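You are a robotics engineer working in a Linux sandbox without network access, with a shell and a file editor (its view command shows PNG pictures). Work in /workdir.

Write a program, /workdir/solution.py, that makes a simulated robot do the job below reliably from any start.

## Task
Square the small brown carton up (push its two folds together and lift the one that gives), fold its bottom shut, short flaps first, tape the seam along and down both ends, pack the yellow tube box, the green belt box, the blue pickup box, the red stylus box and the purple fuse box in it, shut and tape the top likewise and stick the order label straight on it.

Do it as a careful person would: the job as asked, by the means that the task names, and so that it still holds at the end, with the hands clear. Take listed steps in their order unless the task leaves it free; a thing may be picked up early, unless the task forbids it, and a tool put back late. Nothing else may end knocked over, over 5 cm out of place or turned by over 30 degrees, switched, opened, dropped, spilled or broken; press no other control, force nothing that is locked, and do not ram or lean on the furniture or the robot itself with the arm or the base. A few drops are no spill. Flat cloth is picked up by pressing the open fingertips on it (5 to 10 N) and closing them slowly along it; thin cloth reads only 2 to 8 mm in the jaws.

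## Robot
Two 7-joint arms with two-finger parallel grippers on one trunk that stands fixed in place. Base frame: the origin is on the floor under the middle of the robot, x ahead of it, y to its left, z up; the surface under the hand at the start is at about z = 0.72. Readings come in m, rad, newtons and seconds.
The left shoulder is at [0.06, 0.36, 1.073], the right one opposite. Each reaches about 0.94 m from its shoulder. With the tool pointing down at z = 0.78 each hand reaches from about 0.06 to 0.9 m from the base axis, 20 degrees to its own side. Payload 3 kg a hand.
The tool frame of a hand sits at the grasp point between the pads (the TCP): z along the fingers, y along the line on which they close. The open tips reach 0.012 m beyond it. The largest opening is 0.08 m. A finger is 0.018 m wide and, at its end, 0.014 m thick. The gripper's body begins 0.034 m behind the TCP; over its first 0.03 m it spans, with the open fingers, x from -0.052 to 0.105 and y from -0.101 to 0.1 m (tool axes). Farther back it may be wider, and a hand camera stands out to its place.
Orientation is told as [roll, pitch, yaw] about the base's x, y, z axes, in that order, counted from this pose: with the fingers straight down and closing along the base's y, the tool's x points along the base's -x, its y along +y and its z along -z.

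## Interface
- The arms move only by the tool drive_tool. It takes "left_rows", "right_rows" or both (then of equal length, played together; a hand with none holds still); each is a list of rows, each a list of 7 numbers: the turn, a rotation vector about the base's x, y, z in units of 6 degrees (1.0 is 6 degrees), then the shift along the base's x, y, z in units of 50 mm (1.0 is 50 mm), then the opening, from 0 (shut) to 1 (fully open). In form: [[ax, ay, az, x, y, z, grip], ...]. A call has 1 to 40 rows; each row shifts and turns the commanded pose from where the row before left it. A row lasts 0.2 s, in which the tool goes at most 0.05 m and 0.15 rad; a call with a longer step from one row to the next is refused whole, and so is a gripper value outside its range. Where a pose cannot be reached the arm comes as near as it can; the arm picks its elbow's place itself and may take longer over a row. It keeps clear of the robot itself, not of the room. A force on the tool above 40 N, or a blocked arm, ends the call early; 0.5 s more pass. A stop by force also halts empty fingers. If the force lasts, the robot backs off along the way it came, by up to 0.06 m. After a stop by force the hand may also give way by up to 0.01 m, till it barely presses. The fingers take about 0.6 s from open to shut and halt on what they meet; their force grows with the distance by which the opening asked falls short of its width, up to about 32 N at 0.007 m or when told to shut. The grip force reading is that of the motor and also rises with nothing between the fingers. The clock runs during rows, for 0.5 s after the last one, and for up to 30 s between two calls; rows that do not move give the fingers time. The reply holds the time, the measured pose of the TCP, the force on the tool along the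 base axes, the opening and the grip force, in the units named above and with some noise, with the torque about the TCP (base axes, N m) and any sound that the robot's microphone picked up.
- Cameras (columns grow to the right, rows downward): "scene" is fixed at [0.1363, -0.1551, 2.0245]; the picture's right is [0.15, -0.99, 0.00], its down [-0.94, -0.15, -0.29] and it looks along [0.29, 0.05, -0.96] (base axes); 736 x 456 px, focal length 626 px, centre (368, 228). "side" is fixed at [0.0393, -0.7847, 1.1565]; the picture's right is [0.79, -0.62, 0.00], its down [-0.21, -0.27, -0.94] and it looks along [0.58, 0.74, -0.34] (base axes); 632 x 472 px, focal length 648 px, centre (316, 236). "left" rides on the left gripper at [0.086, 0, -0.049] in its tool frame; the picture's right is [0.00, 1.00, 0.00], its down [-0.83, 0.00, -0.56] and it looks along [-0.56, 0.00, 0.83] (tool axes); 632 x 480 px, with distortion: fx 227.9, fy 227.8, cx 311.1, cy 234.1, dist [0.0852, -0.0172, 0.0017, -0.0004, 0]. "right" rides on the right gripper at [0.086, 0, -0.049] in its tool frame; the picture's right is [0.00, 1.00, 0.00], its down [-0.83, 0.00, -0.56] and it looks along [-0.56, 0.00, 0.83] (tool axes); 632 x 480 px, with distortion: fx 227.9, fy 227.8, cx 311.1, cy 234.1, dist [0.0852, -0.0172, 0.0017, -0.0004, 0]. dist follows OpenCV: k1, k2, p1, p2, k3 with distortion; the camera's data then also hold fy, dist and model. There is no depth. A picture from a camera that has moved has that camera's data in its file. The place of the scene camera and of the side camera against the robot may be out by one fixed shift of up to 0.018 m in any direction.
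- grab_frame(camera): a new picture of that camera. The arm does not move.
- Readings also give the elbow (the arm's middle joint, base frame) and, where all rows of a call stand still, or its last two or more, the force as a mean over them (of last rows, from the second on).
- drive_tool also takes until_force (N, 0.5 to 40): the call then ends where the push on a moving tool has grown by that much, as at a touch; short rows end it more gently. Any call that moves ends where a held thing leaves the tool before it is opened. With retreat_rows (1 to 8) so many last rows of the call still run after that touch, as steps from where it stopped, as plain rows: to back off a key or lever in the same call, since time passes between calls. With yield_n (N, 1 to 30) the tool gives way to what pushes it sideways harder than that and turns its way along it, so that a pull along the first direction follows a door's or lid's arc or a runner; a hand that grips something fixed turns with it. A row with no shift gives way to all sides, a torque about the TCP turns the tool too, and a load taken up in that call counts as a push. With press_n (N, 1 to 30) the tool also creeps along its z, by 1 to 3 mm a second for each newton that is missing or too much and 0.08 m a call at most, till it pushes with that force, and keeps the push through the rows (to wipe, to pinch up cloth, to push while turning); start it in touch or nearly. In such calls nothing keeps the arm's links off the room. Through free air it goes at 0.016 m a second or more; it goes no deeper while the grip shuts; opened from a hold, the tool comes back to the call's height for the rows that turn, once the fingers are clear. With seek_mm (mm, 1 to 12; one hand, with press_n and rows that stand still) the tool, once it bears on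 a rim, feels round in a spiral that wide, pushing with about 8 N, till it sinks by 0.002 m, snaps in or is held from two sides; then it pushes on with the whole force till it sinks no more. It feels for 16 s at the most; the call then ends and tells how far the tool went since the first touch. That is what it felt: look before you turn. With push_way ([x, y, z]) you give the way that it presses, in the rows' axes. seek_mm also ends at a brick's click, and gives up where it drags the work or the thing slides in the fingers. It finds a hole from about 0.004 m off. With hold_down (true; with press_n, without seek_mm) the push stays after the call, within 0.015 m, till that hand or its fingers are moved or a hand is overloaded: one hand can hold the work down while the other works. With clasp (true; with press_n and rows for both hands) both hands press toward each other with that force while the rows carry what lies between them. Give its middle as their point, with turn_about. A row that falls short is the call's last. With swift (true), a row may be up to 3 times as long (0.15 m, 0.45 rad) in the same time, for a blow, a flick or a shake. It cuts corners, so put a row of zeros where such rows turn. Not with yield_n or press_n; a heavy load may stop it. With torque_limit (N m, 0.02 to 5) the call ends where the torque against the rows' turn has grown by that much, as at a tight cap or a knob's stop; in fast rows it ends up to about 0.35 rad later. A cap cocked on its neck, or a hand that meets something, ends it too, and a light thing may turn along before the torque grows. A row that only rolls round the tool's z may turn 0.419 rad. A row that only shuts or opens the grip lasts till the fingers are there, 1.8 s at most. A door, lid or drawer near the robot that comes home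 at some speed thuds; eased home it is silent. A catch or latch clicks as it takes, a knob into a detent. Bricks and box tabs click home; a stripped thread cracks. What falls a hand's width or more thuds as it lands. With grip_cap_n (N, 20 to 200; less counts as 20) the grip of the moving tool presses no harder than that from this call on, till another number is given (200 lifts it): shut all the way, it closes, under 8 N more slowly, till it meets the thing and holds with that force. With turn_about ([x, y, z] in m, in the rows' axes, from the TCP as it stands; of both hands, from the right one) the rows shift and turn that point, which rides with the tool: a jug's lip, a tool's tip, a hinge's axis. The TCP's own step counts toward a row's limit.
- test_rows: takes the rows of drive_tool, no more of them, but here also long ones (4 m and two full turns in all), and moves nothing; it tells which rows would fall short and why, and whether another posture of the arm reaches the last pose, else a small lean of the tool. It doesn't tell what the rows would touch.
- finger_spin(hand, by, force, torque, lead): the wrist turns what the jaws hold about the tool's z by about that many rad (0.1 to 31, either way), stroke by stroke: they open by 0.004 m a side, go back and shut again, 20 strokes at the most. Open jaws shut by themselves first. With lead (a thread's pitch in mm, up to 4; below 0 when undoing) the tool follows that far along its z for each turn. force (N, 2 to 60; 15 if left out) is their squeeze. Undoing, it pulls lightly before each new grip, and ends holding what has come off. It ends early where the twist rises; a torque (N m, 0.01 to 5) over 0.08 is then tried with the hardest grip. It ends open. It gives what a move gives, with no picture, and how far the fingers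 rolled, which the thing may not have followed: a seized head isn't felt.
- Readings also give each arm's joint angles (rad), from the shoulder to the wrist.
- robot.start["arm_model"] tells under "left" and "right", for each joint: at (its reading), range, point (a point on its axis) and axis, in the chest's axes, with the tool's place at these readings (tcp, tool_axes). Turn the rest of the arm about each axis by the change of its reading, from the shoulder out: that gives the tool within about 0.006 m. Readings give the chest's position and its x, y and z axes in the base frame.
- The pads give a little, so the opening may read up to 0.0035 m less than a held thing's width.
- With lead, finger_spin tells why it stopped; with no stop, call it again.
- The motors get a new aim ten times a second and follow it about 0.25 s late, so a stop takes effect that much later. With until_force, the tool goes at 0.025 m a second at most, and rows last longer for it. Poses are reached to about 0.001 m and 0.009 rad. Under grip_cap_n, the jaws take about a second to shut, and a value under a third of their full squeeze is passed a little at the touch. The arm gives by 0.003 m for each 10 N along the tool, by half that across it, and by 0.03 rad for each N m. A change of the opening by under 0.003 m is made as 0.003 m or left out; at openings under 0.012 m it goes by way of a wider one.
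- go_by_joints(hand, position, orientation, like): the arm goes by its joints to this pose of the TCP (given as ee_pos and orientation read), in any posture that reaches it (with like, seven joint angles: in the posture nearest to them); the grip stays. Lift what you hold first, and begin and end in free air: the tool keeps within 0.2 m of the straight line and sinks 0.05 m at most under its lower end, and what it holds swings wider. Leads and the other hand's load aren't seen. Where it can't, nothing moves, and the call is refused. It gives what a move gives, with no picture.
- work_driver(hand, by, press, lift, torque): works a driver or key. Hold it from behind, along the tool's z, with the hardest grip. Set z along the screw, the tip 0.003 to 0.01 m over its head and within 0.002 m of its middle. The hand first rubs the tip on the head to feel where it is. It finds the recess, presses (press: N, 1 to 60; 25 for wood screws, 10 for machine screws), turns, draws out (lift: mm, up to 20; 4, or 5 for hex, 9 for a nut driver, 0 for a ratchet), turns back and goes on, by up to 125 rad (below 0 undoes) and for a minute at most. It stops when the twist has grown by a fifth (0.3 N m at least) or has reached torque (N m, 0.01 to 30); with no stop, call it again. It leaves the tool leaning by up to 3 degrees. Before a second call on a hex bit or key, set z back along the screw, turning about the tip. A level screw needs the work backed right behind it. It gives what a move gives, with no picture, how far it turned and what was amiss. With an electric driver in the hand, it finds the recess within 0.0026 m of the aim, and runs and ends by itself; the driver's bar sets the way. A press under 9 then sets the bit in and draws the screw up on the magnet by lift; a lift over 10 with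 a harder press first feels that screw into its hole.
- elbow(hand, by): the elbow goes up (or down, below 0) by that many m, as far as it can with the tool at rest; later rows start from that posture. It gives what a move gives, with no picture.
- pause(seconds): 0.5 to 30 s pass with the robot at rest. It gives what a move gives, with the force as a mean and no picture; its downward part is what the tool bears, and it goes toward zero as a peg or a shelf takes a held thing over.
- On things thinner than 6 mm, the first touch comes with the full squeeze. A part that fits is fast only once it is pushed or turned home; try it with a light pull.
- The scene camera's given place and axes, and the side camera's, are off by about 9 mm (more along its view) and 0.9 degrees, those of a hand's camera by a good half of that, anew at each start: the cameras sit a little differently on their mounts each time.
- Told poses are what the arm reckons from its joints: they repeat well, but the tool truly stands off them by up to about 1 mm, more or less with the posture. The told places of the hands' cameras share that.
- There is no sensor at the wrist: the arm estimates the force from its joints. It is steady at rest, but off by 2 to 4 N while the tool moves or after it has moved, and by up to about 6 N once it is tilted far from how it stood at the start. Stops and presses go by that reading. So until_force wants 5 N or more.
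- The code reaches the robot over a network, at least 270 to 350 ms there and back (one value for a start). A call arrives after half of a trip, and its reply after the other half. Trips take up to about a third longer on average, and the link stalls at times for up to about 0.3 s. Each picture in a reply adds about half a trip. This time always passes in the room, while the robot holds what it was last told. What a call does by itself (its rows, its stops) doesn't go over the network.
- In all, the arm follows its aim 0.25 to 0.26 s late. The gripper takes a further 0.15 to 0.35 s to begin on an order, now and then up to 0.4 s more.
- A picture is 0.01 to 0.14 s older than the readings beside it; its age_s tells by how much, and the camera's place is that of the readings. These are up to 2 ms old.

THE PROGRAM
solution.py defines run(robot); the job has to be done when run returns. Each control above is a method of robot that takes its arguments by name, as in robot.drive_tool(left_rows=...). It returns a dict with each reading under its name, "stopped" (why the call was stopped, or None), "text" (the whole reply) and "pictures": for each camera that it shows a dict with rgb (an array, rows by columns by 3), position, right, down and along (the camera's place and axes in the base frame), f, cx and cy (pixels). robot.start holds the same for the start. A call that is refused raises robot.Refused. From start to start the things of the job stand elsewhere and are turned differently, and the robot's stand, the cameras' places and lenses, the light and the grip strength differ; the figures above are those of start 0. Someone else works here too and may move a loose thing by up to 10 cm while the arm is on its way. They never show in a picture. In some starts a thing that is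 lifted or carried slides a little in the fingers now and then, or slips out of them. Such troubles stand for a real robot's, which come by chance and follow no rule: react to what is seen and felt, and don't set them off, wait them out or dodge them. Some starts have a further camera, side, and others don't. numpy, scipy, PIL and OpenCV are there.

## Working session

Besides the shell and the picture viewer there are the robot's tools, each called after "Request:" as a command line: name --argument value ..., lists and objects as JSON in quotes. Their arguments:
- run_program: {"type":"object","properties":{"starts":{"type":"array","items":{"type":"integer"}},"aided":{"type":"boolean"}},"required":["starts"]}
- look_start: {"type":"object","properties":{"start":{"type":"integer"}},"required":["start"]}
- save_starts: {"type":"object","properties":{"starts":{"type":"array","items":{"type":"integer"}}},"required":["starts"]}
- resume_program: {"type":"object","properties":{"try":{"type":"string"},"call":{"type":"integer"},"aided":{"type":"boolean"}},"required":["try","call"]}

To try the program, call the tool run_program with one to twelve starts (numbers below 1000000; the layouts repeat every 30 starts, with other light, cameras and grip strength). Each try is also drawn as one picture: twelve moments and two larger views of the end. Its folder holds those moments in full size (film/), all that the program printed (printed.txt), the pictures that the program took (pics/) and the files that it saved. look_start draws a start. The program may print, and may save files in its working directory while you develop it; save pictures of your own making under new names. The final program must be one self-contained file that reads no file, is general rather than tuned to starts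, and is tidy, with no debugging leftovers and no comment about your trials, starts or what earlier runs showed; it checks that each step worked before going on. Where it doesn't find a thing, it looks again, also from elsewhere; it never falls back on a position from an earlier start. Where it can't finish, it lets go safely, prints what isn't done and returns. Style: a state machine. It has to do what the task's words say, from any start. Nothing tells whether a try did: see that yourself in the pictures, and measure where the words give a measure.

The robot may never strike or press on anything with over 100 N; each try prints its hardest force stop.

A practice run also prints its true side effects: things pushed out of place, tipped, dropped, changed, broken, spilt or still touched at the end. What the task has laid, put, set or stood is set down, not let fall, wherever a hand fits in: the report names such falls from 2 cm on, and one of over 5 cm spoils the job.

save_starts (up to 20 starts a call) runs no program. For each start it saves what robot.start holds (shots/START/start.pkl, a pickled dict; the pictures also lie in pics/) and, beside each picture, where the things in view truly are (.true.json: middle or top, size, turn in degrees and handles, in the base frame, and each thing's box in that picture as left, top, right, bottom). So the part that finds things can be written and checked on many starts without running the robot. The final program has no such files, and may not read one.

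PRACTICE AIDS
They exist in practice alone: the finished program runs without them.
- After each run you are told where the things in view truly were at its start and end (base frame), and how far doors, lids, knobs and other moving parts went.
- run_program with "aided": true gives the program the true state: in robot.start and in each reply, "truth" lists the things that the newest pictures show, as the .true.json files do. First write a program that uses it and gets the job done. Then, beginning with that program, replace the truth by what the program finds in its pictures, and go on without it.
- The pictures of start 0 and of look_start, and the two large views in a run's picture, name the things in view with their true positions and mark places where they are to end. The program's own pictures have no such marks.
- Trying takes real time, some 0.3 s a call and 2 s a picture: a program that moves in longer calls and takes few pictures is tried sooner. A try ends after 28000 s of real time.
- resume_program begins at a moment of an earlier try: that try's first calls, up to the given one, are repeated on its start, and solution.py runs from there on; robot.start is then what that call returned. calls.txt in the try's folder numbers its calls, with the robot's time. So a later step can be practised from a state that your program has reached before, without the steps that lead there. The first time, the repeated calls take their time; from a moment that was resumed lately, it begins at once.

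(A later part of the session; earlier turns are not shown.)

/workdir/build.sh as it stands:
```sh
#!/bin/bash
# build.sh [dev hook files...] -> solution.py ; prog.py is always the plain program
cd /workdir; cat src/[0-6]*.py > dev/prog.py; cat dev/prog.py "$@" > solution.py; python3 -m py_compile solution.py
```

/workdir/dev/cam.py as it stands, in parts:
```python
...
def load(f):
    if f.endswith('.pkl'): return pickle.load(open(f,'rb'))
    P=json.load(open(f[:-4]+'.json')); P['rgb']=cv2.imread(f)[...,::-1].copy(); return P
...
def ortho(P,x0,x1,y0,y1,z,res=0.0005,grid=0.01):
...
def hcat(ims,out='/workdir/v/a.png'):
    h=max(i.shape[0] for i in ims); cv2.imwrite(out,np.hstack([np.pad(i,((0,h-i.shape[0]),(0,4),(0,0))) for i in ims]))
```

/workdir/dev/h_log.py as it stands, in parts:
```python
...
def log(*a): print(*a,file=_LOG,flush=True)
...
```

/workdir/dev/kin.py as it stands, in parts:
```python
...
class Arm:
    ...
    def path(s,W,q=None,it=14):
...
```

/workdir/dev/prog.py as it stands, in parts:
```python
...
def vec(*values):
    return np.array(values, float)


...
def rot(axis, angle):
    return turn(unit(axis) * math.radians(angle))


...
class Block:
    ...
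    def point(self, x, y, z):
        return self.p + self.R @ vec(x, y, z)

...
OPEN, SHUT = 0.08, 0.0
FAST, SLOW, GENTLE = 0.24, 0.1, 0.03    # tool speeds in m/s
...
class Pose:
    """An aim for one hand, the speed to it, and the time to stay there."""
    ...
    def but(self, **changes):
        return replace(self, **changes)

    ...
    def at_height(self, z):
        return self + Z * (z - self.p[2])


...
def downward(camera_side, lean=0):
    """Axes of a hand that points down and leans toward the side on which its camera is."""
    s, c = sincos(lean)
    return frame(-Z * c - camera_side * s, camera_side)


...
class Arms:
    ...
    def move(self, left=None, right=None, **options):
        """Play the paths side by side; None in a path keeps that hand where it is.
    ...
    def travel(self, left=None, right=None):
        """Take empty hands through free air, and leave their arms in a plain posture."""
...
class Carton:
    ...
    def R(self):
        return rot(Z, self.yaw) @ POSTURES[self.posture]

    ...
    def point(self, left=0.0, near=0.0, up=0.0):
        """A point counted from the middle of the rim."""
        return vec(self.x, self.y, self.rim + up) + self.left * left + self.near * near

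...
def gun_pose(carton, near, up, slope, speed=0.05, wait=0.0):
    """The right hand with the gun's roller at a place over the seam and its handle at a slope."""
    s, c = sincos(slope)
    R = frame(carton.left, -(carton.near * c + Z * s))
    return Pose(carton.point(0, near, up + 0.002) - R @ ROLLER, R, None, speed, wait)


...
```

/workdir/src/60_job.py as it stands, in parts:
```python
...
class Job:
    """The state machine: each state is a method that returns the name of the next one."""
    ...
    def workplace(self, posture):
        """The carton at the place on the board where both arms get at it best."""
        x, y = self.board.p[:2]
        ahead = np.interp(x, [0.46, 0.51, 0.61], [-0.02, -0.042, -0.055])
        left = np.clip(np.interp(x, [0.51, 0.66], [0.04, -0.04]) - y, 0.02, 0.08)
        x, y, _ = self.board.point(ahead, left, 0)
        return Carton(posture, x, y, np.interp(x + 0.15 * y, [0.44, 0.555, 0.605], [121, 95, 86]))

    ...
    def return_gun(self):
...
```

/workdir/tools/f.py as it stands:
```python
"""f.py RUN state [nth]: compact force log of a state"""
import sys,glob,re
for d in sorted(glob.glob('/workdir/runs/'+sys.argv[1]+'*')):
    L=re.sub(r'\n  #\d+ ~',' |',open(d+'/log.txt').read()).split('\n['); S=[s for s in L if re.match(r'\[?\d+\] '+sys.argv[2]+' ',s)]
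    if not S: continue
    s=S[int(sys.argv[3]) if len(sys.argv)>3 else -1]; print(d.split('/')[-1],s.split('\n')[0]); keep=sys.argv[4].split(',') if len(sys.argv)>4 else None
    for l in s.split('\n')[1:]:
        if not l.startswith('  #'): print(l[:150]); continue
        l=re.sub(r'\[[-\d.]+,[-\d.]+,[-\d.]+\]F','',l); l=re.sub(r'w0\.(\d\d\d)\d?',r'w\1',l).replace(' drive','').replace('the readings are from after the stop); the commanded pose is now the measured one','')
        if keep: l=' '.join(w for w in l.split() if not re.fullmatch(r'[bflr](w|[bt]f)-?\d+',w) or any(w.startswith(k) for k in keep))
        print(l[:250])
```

View /tmp/m.png

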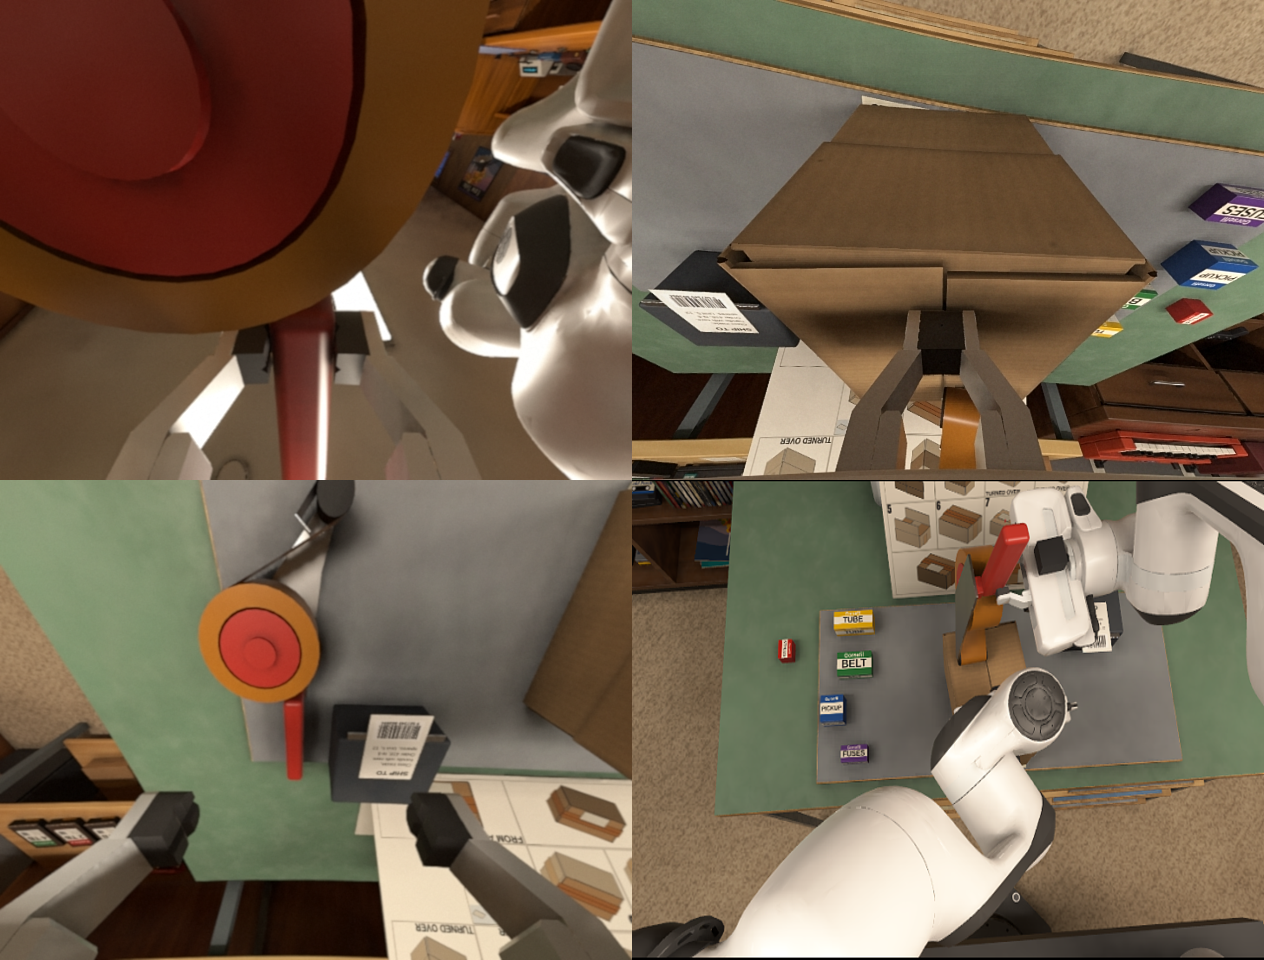

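```bash
cd /workdir; python3 tools/f.py 057_start1 tape 1 xx | head -6 | cut -c1-220; grep -h "gun\[" runs/057_start1/log.txt | grep -o "gun\[.*" | tr '\n' ' '; echo; for s in 3 6 26; do grep -h "gun\[" runs/057_start$s/log.txt | grep -o "gun\[.*" | tr '\n' ' '; echo; done; ls runs/057_start1; python3 - <<'E'
import pickle
for s in (1,12,26):
    G=pickle.load(open(f'/workdir/runs/057_start{s}/grabs.pkl','rb'))
    for g in G:
        if g['state']=='tape' and g['cam']=='right': print(s,g['n'],g['truth']['red tape gun'])
E
```

```text
057_start1 11] tape t=159 inverted 0.601 0.040 y88.0 s2 [90 90 90 90]
#59 t163 r[-1,0,1]w079 C[0.597,-0.029,0.841]y-2t90 | re[0.2,0.1,0.4][0.2,-0.0,-0.3]
#61 t168 r[0,0,1]w043 right hand out of reach, approached as far as the arm can: row 14 (row 14: joint 7 at its end (1 is at the shoulder); short by 0.004 m and 0.017 rad) C[0.597,-0.029,0.841]y-2t90
  TROUBLE a pose was out of reach
END t=168

gun[35,-17,24] gun[34,-18,23] gun[35,-18,24] 
gun[35,-17,16] gun[36,-17,17] gun[36,-17,16] gun[35,-17,16] gun[36,-17,16] gun[36,-17,16] gun[36,-17,16] gun[36,-17,15] 
gun[36,-17,15] gun[36,-18,14] gun[38,-17,14] gun[38,-17,14] gun[38,-17,15] gun[38,-18,13] gun[38,-17,14] 
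gun[36,-17,15] gun[37,-17,15] gun[37,-18,15] gun[37,-17,16] gun[37,-18,15] gun[37,-18,15] gun[36,-17,15] gun[36,-17,16] gun[36,-18,15] gun[36,-18,16] gun[36,-18,16] gun[37,-18,16] gun[41,-18,15] gun[42,-17,15] 
calls.txt
film
film.png
grabs.pkl
log.txt
pics
printed.txt
solution.py
states.pkl
1 41 {'name': 'red tape gun', 'centre': [0.661, -0.335, 0.759], 'size': [0.307, 0.125, 0.058], 'yaw': 180.0, 'tilt': 0, 'foot_top_z': [0.73, 0.788], 'handles': [[0.755, -0.318, 0.759]], 'seen': 12}
1 60 {'name': 'red tape gun', 'centre': [0.693, 0.036, 1.043], 'size': [0.307, 0.125, 0.058], 'yaw': 69.0, 'tilt': 104, 'foot_top_z': [0.882, 1.203], 'handles': [[0.667, 0.014, 1.132]], 'seen': 45}
1 64 {'name': 'red tape gun', 'centre': [0.693, 0.036, 1.043], 'size': [0.307, 0.125, 0.058], 'yaw': 69.0, 'tilt': 104, 'foot_top_z': [0.882, 1.203], 'handles': [[0.667, 0.014, 1.132]], 'seen': 45}
12 65 {'name': 'red tape gun', 'centre': [0.599, -0.344, 0.759], 'size': [0.307, 0.125, 0.058], 'yaw': 179.0, 'tilt': 0, 'foot_top_z': [0.73, 0.788], 'handles': [[0.693, -0.328, 0.759]], 'seen': 24}
12 72 {'name': 'red tape gun', 'centre': [0.63, 0.034, 1.044], 'size': [0.307, 0.125, 0.058], 'yaw': 67.0, 'tilt': 99, 'foot_top_z': [0.883, 1.205], 'handles': [[0.607, 0.017, 1.135]], 'seen': 72}
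26 42 {'name': 'red tape gun', 'centre': [0.561, -0.335, 0.759], 'size': [0.307, 0.125, 0.058], 'yaw': 180.0, 'tilt': 0, 'foot_top_z': [0.73, 0.788], 'handles': [[0.655, -0.318, 0.759]], 'seen': 12}
26 190 {'name': 'red tape gun', 'centre': [0.561, -0.336, 0.759], 'size': [0.307, 0.125, 0.058], 'yaw': 180.0, 'tilt': 0, 'foot_top_z': [0.73, 0.788], 'handles': [[0.655, -0.319, 0.759]], 'seen': 176}Traceback (most recent call last):
  File "/workdir/tools/f.py", line 6, in <module>
    s=S[int(sys.argv[3]) if len(sys.argv)>3 else -1]; print(d.split('/')[-1],s.split('\n')[0]); keep=sys.argv[4].split(',') if len(sys.argv)>4 else None
      ~^^^^^^^^^^^^^^^^^^^^^^^^^^^^^^^^^^^^^^^^^^^^^
IndexError: list index out of range
```

```bash
cd /workdir; grep -n "0\.774\|0\.76[0-9]\|0\.759" dev/lib.py runs/0[0-4]*/solution.py 2>/dev/null | grep -i "gun\|G\b\|handle" | cut -c1-210 | sort -t: -k3 -u | head -12; sed -n 100,105p dev/lib.py; sed -n 156,158p dev/lib.py; python3 - <<'E'
from PIL import Image
fs=['runs/057_start12/pics/082_right.png','shots/0/pics/000_side.png']
a=Image.open(fs[0]).crop((180,0,400,320)).resize((660,960),Image.LANCZOS)
import glob
b=Image.open('runs/057_start12/film/11_182s.png'); print(b.size); w,h=b.size; b=b.crop((int(w*.48),int(h*.05),int(w*.72),int(h*.42))); b=b.resize((int(960*b.size[0]/b.size[1]),960),Image.LANCZOS)
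M=Image.new('RGB',(660+b.size[0],960)); M.paste(a,(0,0)); M.paste(b,(660,0)); M.resize((M.size[0]*3//4,720)).save('/tmp/m.png')
E
```

```text
runs/045_start0/solution.py:373:        tape(b,c,phi,0.820,V(0.59,-0.521,0.774)); b.pic('scene'); b.pic('side'); b.ang(); c,phi=upright(b)
runs/013_start0/solution.py:102:    b.move(right=[(V(0.59,-0.45,0.93),ori(yaw=90),0.5),(V(0.59,-0.521,0.87),ori(yaw=179.9),0.5),(V(0.59,-0.521,0.785),),(V(0.59,-0.521,0.774),)],v=[.2,.2,.1,.02],tag='right')
runs/030_start0/solution.py:156:    b.move(right=[(V(0.59,-0.48,0.97),ori(yaw=50),0.5),(V(0.59,-0.521,0.87),ori(),0.5),(V(0.59,-0.521,0.785),),(V(0.59,-0.521,0.774),)],v=[.2,.2,.1,.02],tag='right')
runs/012_start0/solution.py:101:    b.move(right=[(V(0.59,-0.521,0.760),)],v=0.015,tag='right',until_force=6)
runs/013_start0/solution.py:106:    b.move(right=[(V(0.59,-0.521,0.95),),gunpose(p0+V(0,-0.1,0.08),150,55),gunpose(p0+V(0,0,0.02),150,55)],left=[(V(0.45,0.1,0.95),Rl,0),(V(0.44,-0.02,0.80),),(V(0.44,-0.02,0.762
runs/042_start0/solution.py:310:    tape(b,c,phi,0.820,V(0.59,-0.521,0.774)); b.pic('scene'); b.pic('side'); b.ang(); b.show('tape','gun')
    R=Rot.from_matrix(Cw@Ct.T).as_matrix()
    return np.asarray(target)-a*dist-R@CAM_P,R
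def gunpose(roller,phi,e):
    tz=V(math.cos(math.radians(phi)),math.sin(math.radians(phi)),0); t=np.cross(Z,tz); e=math.radians(e)
    u=t*math.cos(e)+Z*math.sin(e); n=-t*math.sin(e)+Z*math.cos(e)
    return roller+0.179*u+0.0345*n-0.015*tz, axes(tz,u)
def gun0(roller,phi,e):
    p,R=gunpose(roller,phi,e); return p,R@rot(Z,180)

(640, 400)
```

View /tmp/m.png

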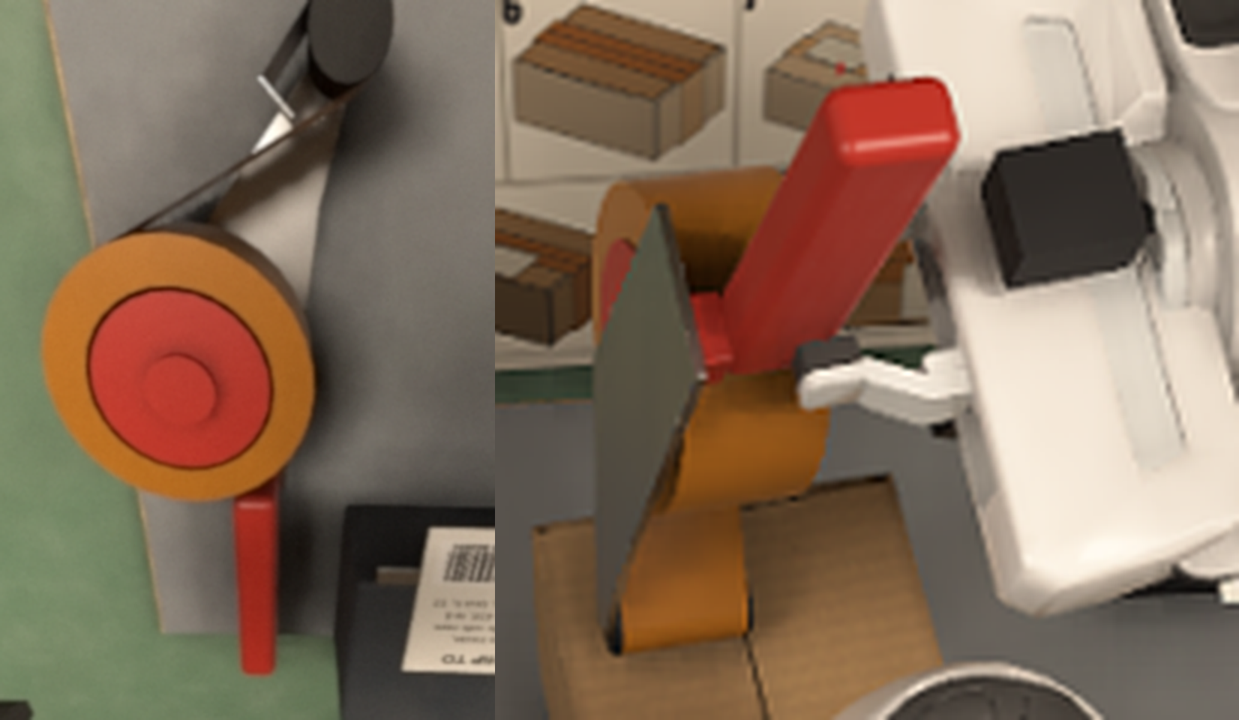

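```bash
cd /workdir; sed -n 97,106p runs/012_start0/solution.py | cut -c1-250; cut -c1-260 runs/012_start0/printed.txt | head -14; echo; sed -n 100,105p runs/013_start0/solution.py | cut -c1-250; cut -c1-200 runs/013_start0/printed.txt | head -8
```

```text
    b=Bot(robot)
    b.show('gun')
    b.move(right=[(V(0.59,-0.521,0.87),ori(),0.5)],left=[(V(0.5,0.1,1.05),)],tag='right'); b.pic('right'); b.show('gun')
    b.move(right=[(V(0.59,-0.521,0.785),)],v=0.1,tag='right')
    b.move(right=[(V(0.59,-0.521,0.760),)],v=0.015,tag='right',until_force=6)
    b.move(right=[(b.p['right']+V(0,0,0.002),),(None,None,0)],hold=5,tag='right'); b.pic('side'); b.show('gun')
    b.move(right=[(b.p['right']+V(0,0,0.06),)],v=0.05,hold=3,tag='right'); b.pic('side'); b.show('gun')
    b.pic('right'); b.show('gun')
[1] right left+right rows=8 real=8.1 t=2.3 stop=None 
     l p=[0.5007, 0.1005, 1.0493] e=[ 0.7  0.5 -0.7] er=[0.  0.  0.1] F=[-1.0, 1.2, -0.5] T=[-0.15, -0.11, -0.03] w=0.08 gf=0.0
     r p=[0.5902, -0.5213, 0.8708] e=[ 0.2 -0.3  0.8] er=[0.1 0.  0.1] F=[0.1, 1.8, -1.1] T=[-0.29, -0.11, 0.08] w=0.04 gf=0.0
[2] pic right 
     T {'name': 'red tape gun', 'centre': [0.552, -0.537, 0.759], 'size': [0.307, 0.125, 0.058], 'yaw': 180.0, 'tilt': 0, 'foot_top_z': [0.73, 0.788]}
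[3] right right rows=5 real=6.3 t=4.7 stop=None 
     r p=[0.5896, -0.5212, 0.7855] e=[-0.4 -0.2  0.5] er=[-0.  -0.1 -0.1] F=[0.1, 2.3, 1.9] T=[-0.36, -0.14, 0.1] w=0.04 gf=0.1
[4] right right rows=9 real=7.7 t=6.8 stop=stopped in row 7 (right hand): the force on the tool changed by as much as was asked; the commanded pose now lies on the row's line, as far along as the tool got ["stopped in row 7 (right hand): the force on the tool 
     r p=[0.5897, -0.521, 0.7717] e=[-0.3  0.  11.7] er=[ 0.1 -0.1  0. ] F=[0.6, 1.5, 0.1] T=[-0.13, -0.11, 0.12] w=0.04 gf=0.1
[5] right right rows=7 real=24.6 t=9.5 stop=None 
     r p=[0.5894, -0.5208, 0.7741] e=[-0.3  0.2  0.4] er=[-0.1 -0.1 -0.1] F=[-1.01, 1.77, 1.58] T=[-0.58, -0.22, -0.08] w=0.0218 gf=32.3
[6] pic side 
     T {'name': 'red tape gun', 'centre': [0.551, -0.538, 0.759], 'size': [0.307, 0.125, 0.058], 'yaw': 180.0, 'tilt': 0, 'foot_top_z': [0.73, 0.788]}
[7] right right rows=9 real=16.2 t=12.6 stop=None 

def run(robot):
    b=Bot(robot); b.q=True
    b.move(right=[(V(0.59,-0.45,0.93),ori(yaw=90),0.5),(V(0.59,-0.521,0.87),ori(yaw=179.9),0.5),(V(0.59,-0.521,0.785),),(V(0.59,-0.521,0.774),)],v=[.2,.2,.1,.02],tag='right')
    b.move(right=[(None,None,0)],hold=4,tag='right')
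    p0=V(0.55,-0.09,0.742+0.012); t=np.cross(Z,V(math.cos(2.618),math.sin(2.618),0))
    Rl=rot(X,-30)@ori(yaw=90)
[1] right right rows=32 real=19.8 t=7.1 stop=None 
     r p=[0.5895, -0.5204, 0.7739] e=[-0.5  0.6 -0.1] er=[0.1 0.3 0. ] F=[2.8, 1.8, 0.4] T=[-0.25, 0.22, 0.06] w=0.04 gf=0.0 q=[-0.412, 0.555, 0.105, 2.173, -0.133, 0.426, -3.342]
[2] right right rows=5 real=19.8 t=9.4 stop=None 
     r p=[0.5891, -0.5204, 0.774] e=[-0.9  0.6  0. ] er=[ 0.1  0.2 -0.1] F=[1.75, 2.66, 1.12] T=[-0.39, -0.1, 0.0] w=0.0218 gf=31.6 q=[-0.412, 0.553, 0.105, 2.175, -0.131, 0.422, -3.341]
[3] both left+right rows=37 real=58.7 t=17.6 stop=None 
     l p=[0.4388, -0.0218, 0.7616] e=[-1.2 -1.8 -0.4] er=[-0.3 -0.2 -0.2] F=[-0.4, 1.1, -0.4] T=[-0.09, 0.07, 0.33] w=0.0 gf=24.7 q=[0.421, 0.602, 0.401, 2.206, 1.513, 0.166, 0.803]
     r p=[0.5257, -0.1611, 0.9405] e=[-0.1  0.8  0.1] er=[-0.4  0.3  0. ] F=[1.7, 4.4, -3.4] T=[-0.26, 0.1, 0.53] w=0.0218 gf=31.7 q=[0.309, 0.873, -0.29, 1.47, 0.915, 2.314, -0.154]
[4] left left rows=8 real=12.8 t=19.5 stop=stopped in row 5 (left hand): the force on the tool changed by as much as was asked; the commanded pose now lies on the row's line, as far along as the tool 
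```

```bash
cd /workdir; cat dev/cam.py | head -40; cat runs/057_start12/pics/082_right.json | head -c 700
```

```text
import json,pickle,glob,cv2,numpy as np
def load(f):
    if f.endswith('.pkl'): return pickle.load(open(f,'rb'))
    P=json.load(open(f[:-4]+'.json')); P['rgb']=cv2.imread(f)[...,::-1].copy(); return P
def pk(run,n): return load(glob.glob(f'/workdir/runs/{run}*/p{n:03d}_*.pkl')[0])
def KD(P): return np.array([[P['f'],0,P['cx']],[0,P.get('fy',P['f']),P['cy']],[0,0,1.]]),np.array(P.get('dist',[0]*5),float)
def Rc(P): return np.array([P['right'],P['down'],P['along']],float)
def proj(P,X):
    K,D=KD(P); c=(np.asarray(X,float).reshape(-1,3)-P['position'])@Rc(P).T
    x,y=c[:,0]/c[:,2],c[:,1]/c[:,2]; r=x*x+y*y; k=1+D[0]*r+D[1]*r*r+D[4]*r**3
    u=x*k+2*D[2]*x*y+D[3]*(r+2*x*x); v=y*k+D[2]*(r+2*y*y)+2*D[3]*x*y
    o=np.c_[u*K[0,0]+K[0,2],v*K[1,1]+K[1,2]]; o[(c[:,2]<0.005)|(r>4)]=-1e4; return o
def ray(P,uv):
    K,D=KD(P); n=cv2.undistortPoints(np.asarray(uv,float).reshape(-1,1,2),K,D).reshape(-1,2)
    return np.c_[n,np.ones(len(n))]@Rc(P)
def onz(P,uv,z):
    d=ray(P,uv); p=np.array(P['position']); return p+d*((z-p[2])/d[:,2])[:,None]
def ortho(P,x0,x1,y0,y1,z,res=0.0005,grid=0.01):
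    xs=np.arange(x1,x0,-res); ys=np.arange(y1,y0,-res); G=np.stack(np.broadcast_arrays(xs[:,None],ys[None,:],z),-1)
    uv=proj(P,G.reshape(-1,3)).reshape(len(xs),len(ys),2).astype(np.float32)
    im=cv2.remap(P['rgb'][...,::-1].copy(),uv[...,0],uv[...,1],cv2.INTER_CUBIC)
    if grid:
        o=im.copy()
        for x in np.arange(np.ceil(x0/grid)*grid,x1,grid):
            r=int(round((x1-x)/res)); cv2.line(o,(0,r),(len(ys),r),(255,255,0),1); cv2.putText(im,'%.2f'%x,(0,r),0,0.35,(255,255,255),1); cv2.putText(o,'%.2f'%x,(0,r),0,0.35,(255,255,255),1)
        for k,y in enumerate(np.arange(np.ceil(y0/grid)*grid,y1,grid)):
            c=int(round((y1-y)/res)); cv2.line(o,(c,0),(c,len(xs)),(255,255,0),1)
            for q in (im,o): cv2.putText(q,'%.2f'%y,(c-14,10+10*(k%2)),0,0.35,(255,255,255),1)
        im=cv2.addWeighted(im,0.75,o,0.25,0)
    return im
def hcat(ims,out='/workdir/v/a.png'):
    h=max(i.shape[0] for i in ims); cv2.imwrite(out,np.hstack([np.pad(i,((0,h-i.shape[0]),(0,4),(0,0))) for i in ims]))
{"position": [0.4806, -0.3089, 0.9977], "right": [-0.0042, 1.0, -0.0032], "down": [0.8247, 0.0052, 0.5655], "along": [0.5655, -0.0002, -0.8247], "f": 227.9, "cx": 311.1, "cy": 234.1, "fy": 227.8, "dist": [0.0852, -0.0172, 0.0017, -0.0004, 0], "model": "radial", "age_s": 0.039}
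```

```bash
cd /workdir; python3 - <<'E'
import sys; sys.path.insert(0,'dev')
from cam import *
import pickle,glob
def grabs(run):
    d=glob.glob('/workdir/runs/'+run)[0]; G=pickle.load(open(d+'/grabs.pkl','rb')); F=[f for f in sorted(glob.glob(d+'/pics/*.png')) if '/000_' not in f]
    assert len(F)==len(G),(len(F),len(G)); return list(zip(G,F))
for g,f in grabs('057_start26'):
    if g['state']=='tape' and g['cam']=='right': break
P=load(f); P['position']=np.array(P['position'])-[0.561,-0.335,0]
hcat([ortho(P,-0.17,0.17,-0.08,0.08,z,0.0005,0.02) for z in (0.788,0.783,0.775,0.735)],'/tmp/m.png')
E
```

```text
(no output)
```

View /tmp/m.png

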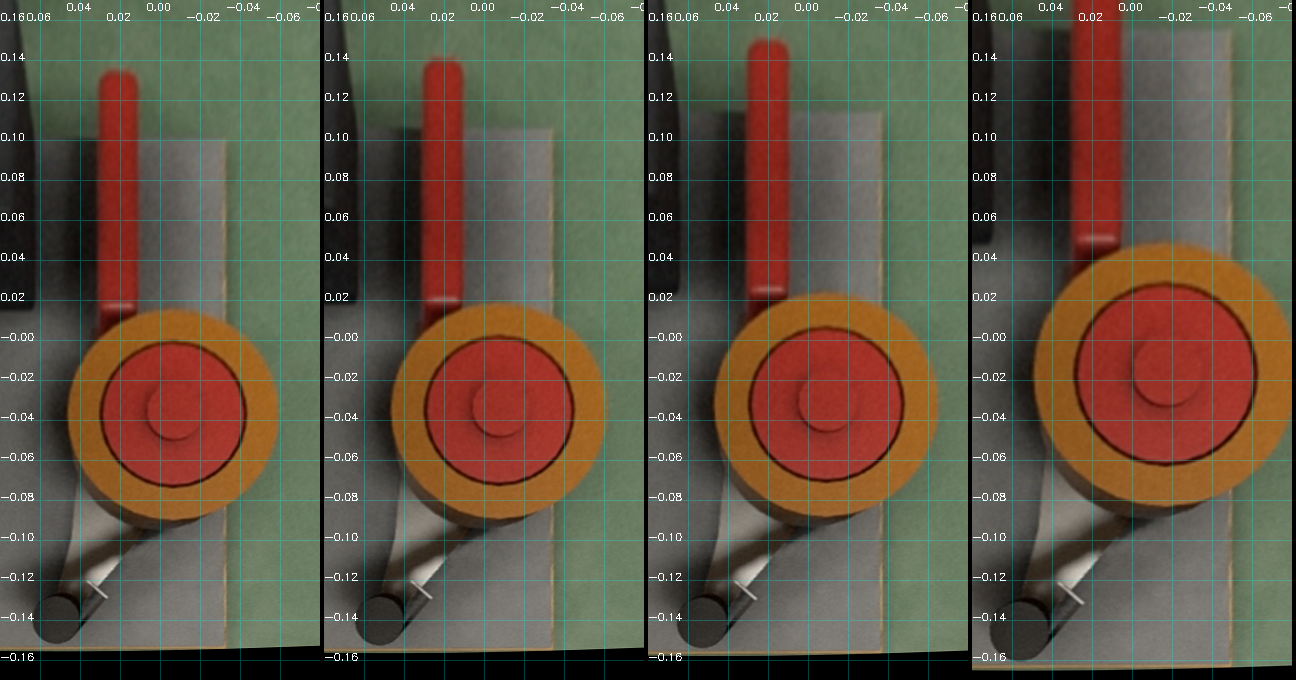

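```bash
cd /workdir; grep -A14 "\] pack" runs/057_start6/log.txt | cut -c1-200 | head -16; ls runs/057_start26/pics | tail -6 | tr '\n' ' '; python3 - <<'E'
from PIL import Image
import glob
F=sorted(glob.glob('runs/057_start26/pics/*.png'))
fs=F[-3:]+F[-6:-3]; print(fs)
I=[Image.open(f).convert('RGB').resize((474,360)) for f in fs]; M=Image.new('RGB',(474*3,720))
for k,i in enumerate(I): M.paste(i,(k%3*474,k//3*360))
M.save('/tmp/m.png')
E
```

```text
[15] pack t=220 upright 0.611 -0.121 y89.0 s-3 [  0   0 -82 -82]
  #78 t224 drive r[0.6061,-0.3708,1.0203]F[0,1,1]w0.0801  C[0.613,-0.19,0.775]y179t90 btf-82 bw93 ftf-82 ltf0 lw87 rtf0 rw87
  #78 ~ re[-0.2,0.1,0.3][0.2,0.1,0.0]
  TROUBLE there is no way to take the yellow tube box
END t=224
251_scene.json 251_scene.png 252_left.json 252_left.png 253_right.json 253_right.png ['runs/057_start26/pics/251_scene.png', 'runs/057_start26/pics/252_left.png', 'runs/057_start26/pics/253_right.png', 'runs/057_start26/pics/239_left.png', 'runs/057_start26/pics/240_right.png', 'runs/057_start26/pics/243_right.png']
```

View /tmp/m.png

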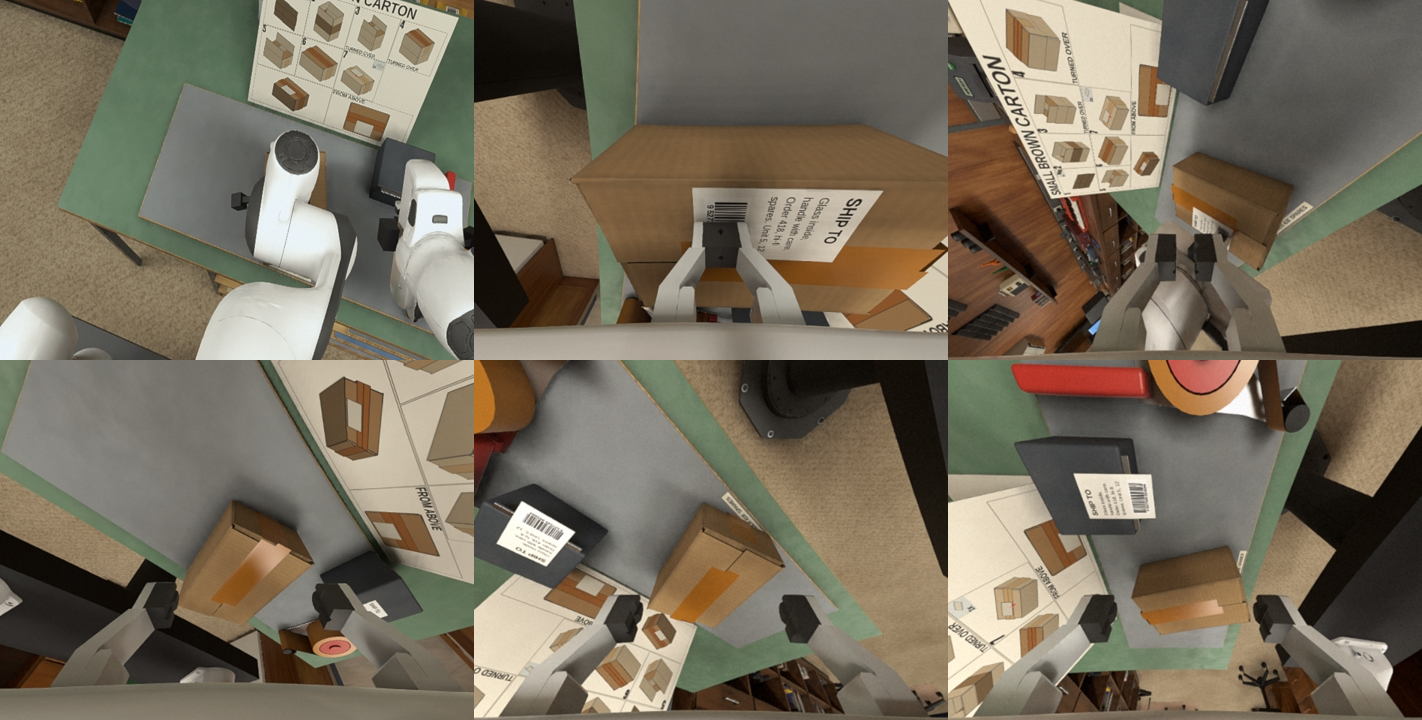

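```bash
cd /workdir; python3 - <<'E'
from PIL import Image
import glob
a=Image.open('runs/057_start26/pics/239_left.png').crop((220,170,440,370)).resize((660,600),Image.LANCZOS)
b=Image.open('runs/057_start26/pics/240_right.png').crop((220,170,440,370)).resize((660,600),Image.LANCZOS)
M=Image.new('RGB',(1320,600)); M.paste(a,(0,0)); M.paste(b,(660,0)); M.save('/tmp/m.png')
E
python3 tools/f.py 057_start26 tape 1 btf | cut -c1-200; python3 - <<'E'
import pickle,glob
for s in (26,3,6):
    d=f'/workdir/runs/057_start{s}'; G=pickle.load(open(d+'/grabs.pkl','rb')); F=[f for f in sorted(glob.glob(d+'/pics/*.png')) if '/000_' not in f]
    print(s,[f.split('/')[-1] for g,f in zip(G,F) if g['state']=='inspect_tape'])
E
```

```text
057_start26 26] tape t=458 upright 0.516 0.023 y106.0 s-3 [90 90 90 90]
#189 t462 r[1,0,3]w080 C[0.538,-0.042,0.775]y-164t90 btf90 | re[0.5,-0.7,-0.6][0.2,0.0,0.2]
#191 t466 r[0,0,3]w022 C[0.538,-0.042,0.775]y-164t90 btf90 | re[-0.1,1.1,0.5][-0.2,0.2,-0.1]
#192 t473 r[0,-2,-4]w022 C[0.538,-0.042,0.775]y-164t90 btf90 | re[-0.3,0.2,0.6][-0.2,0.0,0.1] roller l-0.3 n-129.5 u42.7 gun[36,-17,16]
#193 t475 r[2,0,-4]w022 C[0.538,-0.042,0.775]y-164t90 btf90 | re[-0.1,-0.1,1.0][-0.2,-0.1,0.1] roller l-0.9 n-125.0 u-63.1 gun[36,-18,15]
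#194 t482 r[4,-1,3]w022 heard: rip, rip, snap, rip, rip, rip C[0.538,-0.042,0.775]y-164t90 btf90 | re[0.4,-0.7,2.4][-0.1,0.2,0.1] roller l-0.9 n-49.6 u12.4 gun[36,-18,16]
#195 t490 l[-1,5,7]w079 r[1,-2,0]w022 heard: rip C[0.537,-0.042,0.775]y-164t90 btf90 | le[0.8,0.4,4.1][-0.2,0.0,0.4] re[0.1,-0.5,2.1][-0.0,0.1,-0.1] roller l-0.5 n40.3 u12.1 gun[36,-18,16]
#196 t497 r[1,-2,-4]w022 C[0.538,-0.042,0.775]y-164t90 btf90 | re[0.3,-0.8,0.9][-0.1,0.3,0.2] roller l-0.4 n125.6 u-27.8 gun[37,-18,16]
#197 t504 r[0,-2,-6]w022 heard: snap, rip, snap, rip, snap C[0.538,-0.042,0.775]y-164t90 btf90 | re[0.3,-1.3,1.8][0.1,-0.8,-0.1] roller l-1.8 n157.4 u103.8 gun[41,-18,15]
#198 t507 l[-1,6,-2]w079 r[0,-1,-4]w022 C[0.538,-0.042,0.775]y-164t90 btf90 | le[0.4,0.0,1.2][-0.2,0.2,0.2] re[0.7,-0.9,0.6][0.1,-0.3,-0.1] roller l-221.0 n-1.5 u52.4 gun[42,-17,15]
#199 t509 l[0,3,-3]w079 C[0.538,-0.042,0.775]y-164t90 btf90 | le[0.6,-0.0,1.1][-0.2,0.2,0.3]
#200 t513 go_by l[-1,5,-2]w079 C[0.538,-0.042,0.775]y-164t90 btf90
#201 t520 r[2,0,1]w044 C[0.538,-0.042,0.775]y-164t90 btf90 | re[0.1,-0.6,0.6][-0.2,0.2,0.2]
#202 t525 go_by r[2,0,1]w044 C[0.538,-0.042,0.775]y-164t90 btf90
26 ['075_scene.png', '076_left.png', '077_right.png', '238_scene.png', '239_left.png', '240_right.png']
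3 ['093_scene.png', '094_left.png', '095_right.png']
6 ['074_scene.png', '075_left.png', '076_right.png']
```

View /tmp/m.png

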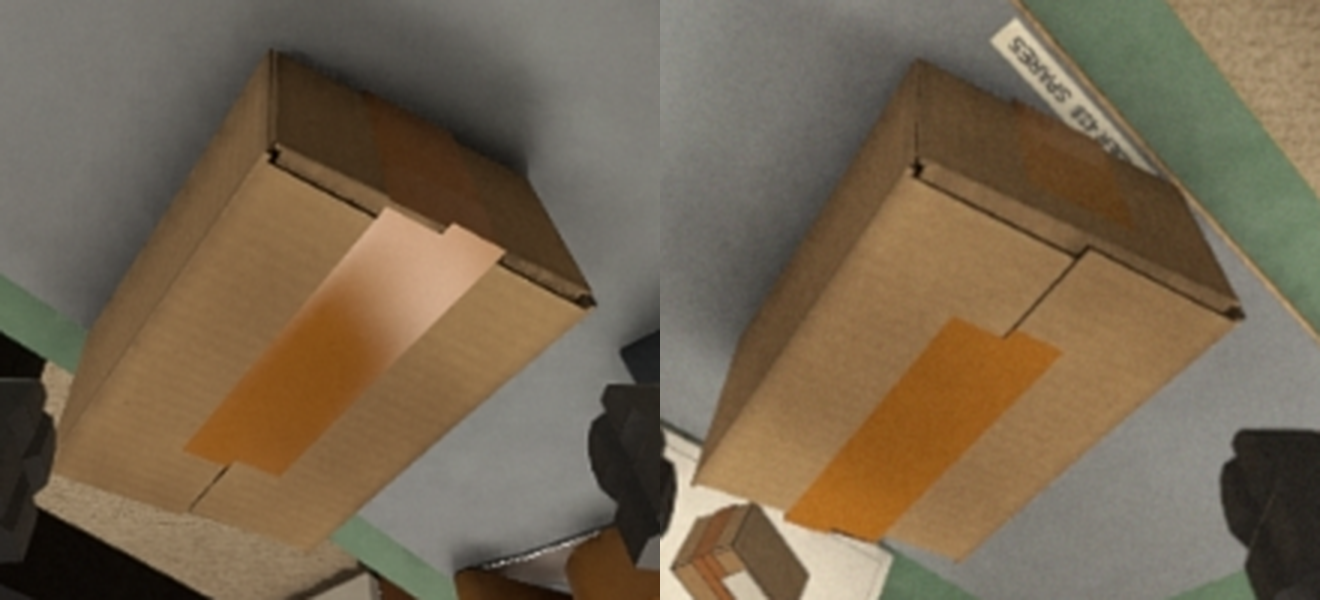

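```bash
cd /workdir; python3 - <<'E'
from PIL import Image
fs=['26/pics/076_left','26/pics/077_right','3/pics/094_left','3/pics/095_right','6/pics/075_left','6/pics/076_right']
M=Image.new('RGB',(1320,800))
for k,f in enumerate(fs): M.paste(Image.open('runs/057_start'+f+'.png').crop((210,160,450,378)).resize((440,400),Image.LANCZOS),(k//2*440,k%2*400))
M.save('/tmp/m.png')
E
grep -h "heard" runs/057_start3/log.txt runs/057_start6/log.txt | grep -o "#[0-9]*\|heard: [a-z, ]*" | tr '\n' ' '; sed -n 263,290p dev/lib.py | cut -c1-260
```

```text
#62 heard: rip, rip  #63 heard: rip, rip  #64 heard: rip  #65 heard: rip, snap  #192 heard: rip, snap  #47 heard: rip, rip  #48 heard: rip  #49 heard: rip  #50 heard: rip, snap  def pin(b,c,phi,H,s=0.06,g=1,pre=0.005):
    L=azim(phi); t=np.cross(Z,L); R=hand(t,10); P=c+Z*H+t*s
    b.move(left=[tip(P+Z*0.09,R,g),tip(P+Z*0.012,R,x=0.009),tip(P-Z*pre,R,x=0.009)],v=[0.2,0.1,0.03],hold=1,tag='left'); b.ang()
def tape(b,c,phi,H,gun):
    L=azim(phi); t=np.cross(Z,L); C=c+Z*H
    G=lambda s,z,e: gun0(C+t*s+Z*z,phi,e)
    def go(*W,v=0.05,hold=1,**kw):
        b.move(right=[G(*w) for w in W],v=v,hold=hold,tag='both '+str(np.round(W[-1],4)),**kw)
    b.move(right=[(gun+Z*0.15,ori(),0.5),(gun+Z*0.015,),(gun,)],v=[0.2,0.2,0.04],tag='')
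    b.move(right=(None,None,0),hold=4,tag='right')
    p,R=G(0,0.05,90); p[2]=max(p[2],1.0)
    b.move(right=[(V(gun[0],gun[1],1.0),),(p-L*0.22,R),G(-0.135,0.04,100)],tag='right')
    go((-0.135,-0.02,100),(-0.125,-0.066,100),v=0.12)
    go((-0.1095,-0.066,100),v=0.03,hold=3); b.pic("scene"); b.ang()
    go((-0.1095,-0.045,100),(-0.1095,-0.004,100),(-0.107,0.005,100),(-0.1,0.0095,95),(-0.09,0.009,85),(-0.05,0.009,85)); b.ang()
    R=hand(L,45); P=C+0.052*L
    b.move(left=[(b.p['left']+Z*0.05,None,1),(b.p['left']+Z*0.07+L*0.14,),tip(P+L*0.08+Z*0.08,R,1,x=0.009)],tag=''); b.ang()
    go((0.04,0.009,80),v=0.1)
    b.move(left=[tip(P+Z*0.01,R,1,x=0.009),tip(P-Z*0.006,R,1,x=0.009)],v=[0.1,0.03],tag='')
    go((0.095,0.0098,75),(0.11,0.0098,70),(0.125,0.0,55),(0.125,-0.02,30),(0.125,-0.03,30),v=0.1)
    go((0.1105,-0.03,30),(0.1105,-0.066,30),v=0.03,hold=2)
    go((0.115,-0.068,45),(0.118,-0.072,53))
    go((0.16,-0.05,55),(0.16,0.1,80),v=0.15); b.pic('side'); b.ang()
    p,R=G(0,0.05,90); p[2]=max(p[2],1.0)
    b.move(left=[(b.p['left']+Z*0.05+L*0.02,),(C+Z*0.1+L*0.15,hand(L,0))],right=[(None,),(p-L*0.22,R)],tag='both')
    b.move(right=[(V(gun[0],gun[1],1.0),ori()),(gun+Z*0.016,),(gun+Z*0.0015,)],v=[.2,.2,.03],hold=1,tag='right')
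    b.move(right=[(None,None,0.5)],hold=3,tag='right')
    b.move(right=[(gun+Z*0.2,)],tag='')
```

View /tmp/m.png

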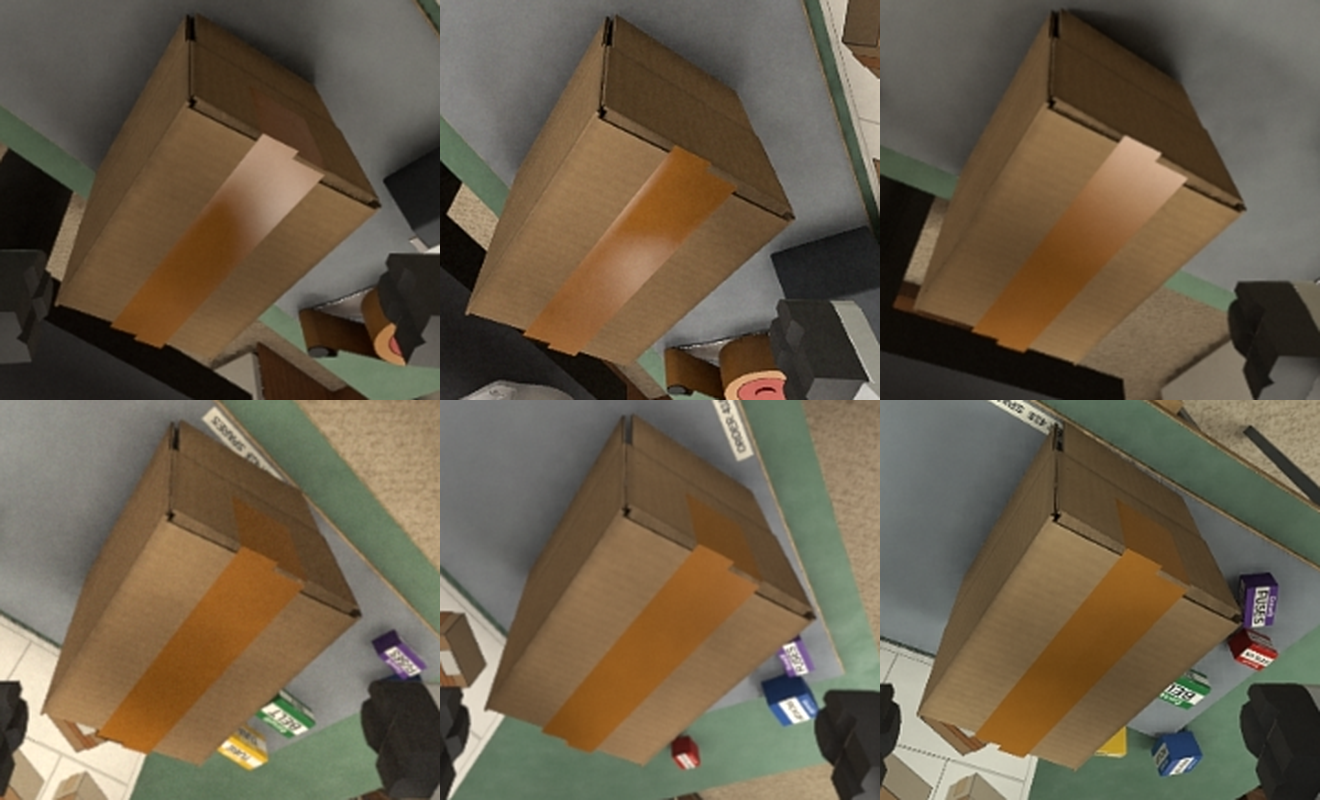

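```bash
cd /workdir; cat > dev/h_opt.py <<'E'

STOP_AT=('stand',None); STEPWISE=('square',)
def _clear(self):
    arms=self.arms; r=arms.robot; r.state='tape'; log('[0] tape x')
    t=_TRUTH['red tape gun']; R=rot(Z,t['yaw']-180)
    arms.travel(right=Pose(self.board.point(-0.03, -0.3, 0.22), downward(-X), OPEN))
    g=Pose(vec(*t['centre'])+R@vec(0.042,0.016,0.005),R@downward(-X),0.044)
    arms.move(right=[g+Z*0.1,(g+Z*0.03).but(wait=0.4)]); r.grab_frame(camera='right')
    for dz in (0.012,0.007,0.003,0): arms.move(right=[(g+Z*dz).but(speed=0.02,wait=0.4)])
    arms.move(right=[g.but(opening=SHUT,wait=0.6)]); g=self.gun_home=g.but(opening=None); r.grab_frame(camera='right'); log('  # grip',arms.reading['right_grasp_force'])
    def tilt(): r.grab_frame(camera='scene'); t=_TRUTH['red tape gun']; log('  # tilt',t['tilt'],t['foot_top_z'],t['seen'],r.n,arms.reading['right_ft_torque'])
    arms.move(right=[g.at_height(1.0)]); tilt()
    h=Pose(self.board.point(0,-0.05,0.33),rot(Z,30)@g.R)
    arms.move(right=[h.but(wait=3)]); tilt(); r.grab_frame(camera='right')
    c=self.workplace('inverted'); arms.move(right=[gun_pose(c,0,0.02,90,speed=FAST,wait=0.4)]); tilt(); r.grab_frame(camera='right')
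    self.return_gun(); tilt(); self.boxes={}
    return 'assess'
Job.clear=_clear
Job.in_the_way=lambda s,b: True
E
./build.sh dev/h_log.py dev/h_truth.py dev/h_opt.py
```

```text
(no output)
```

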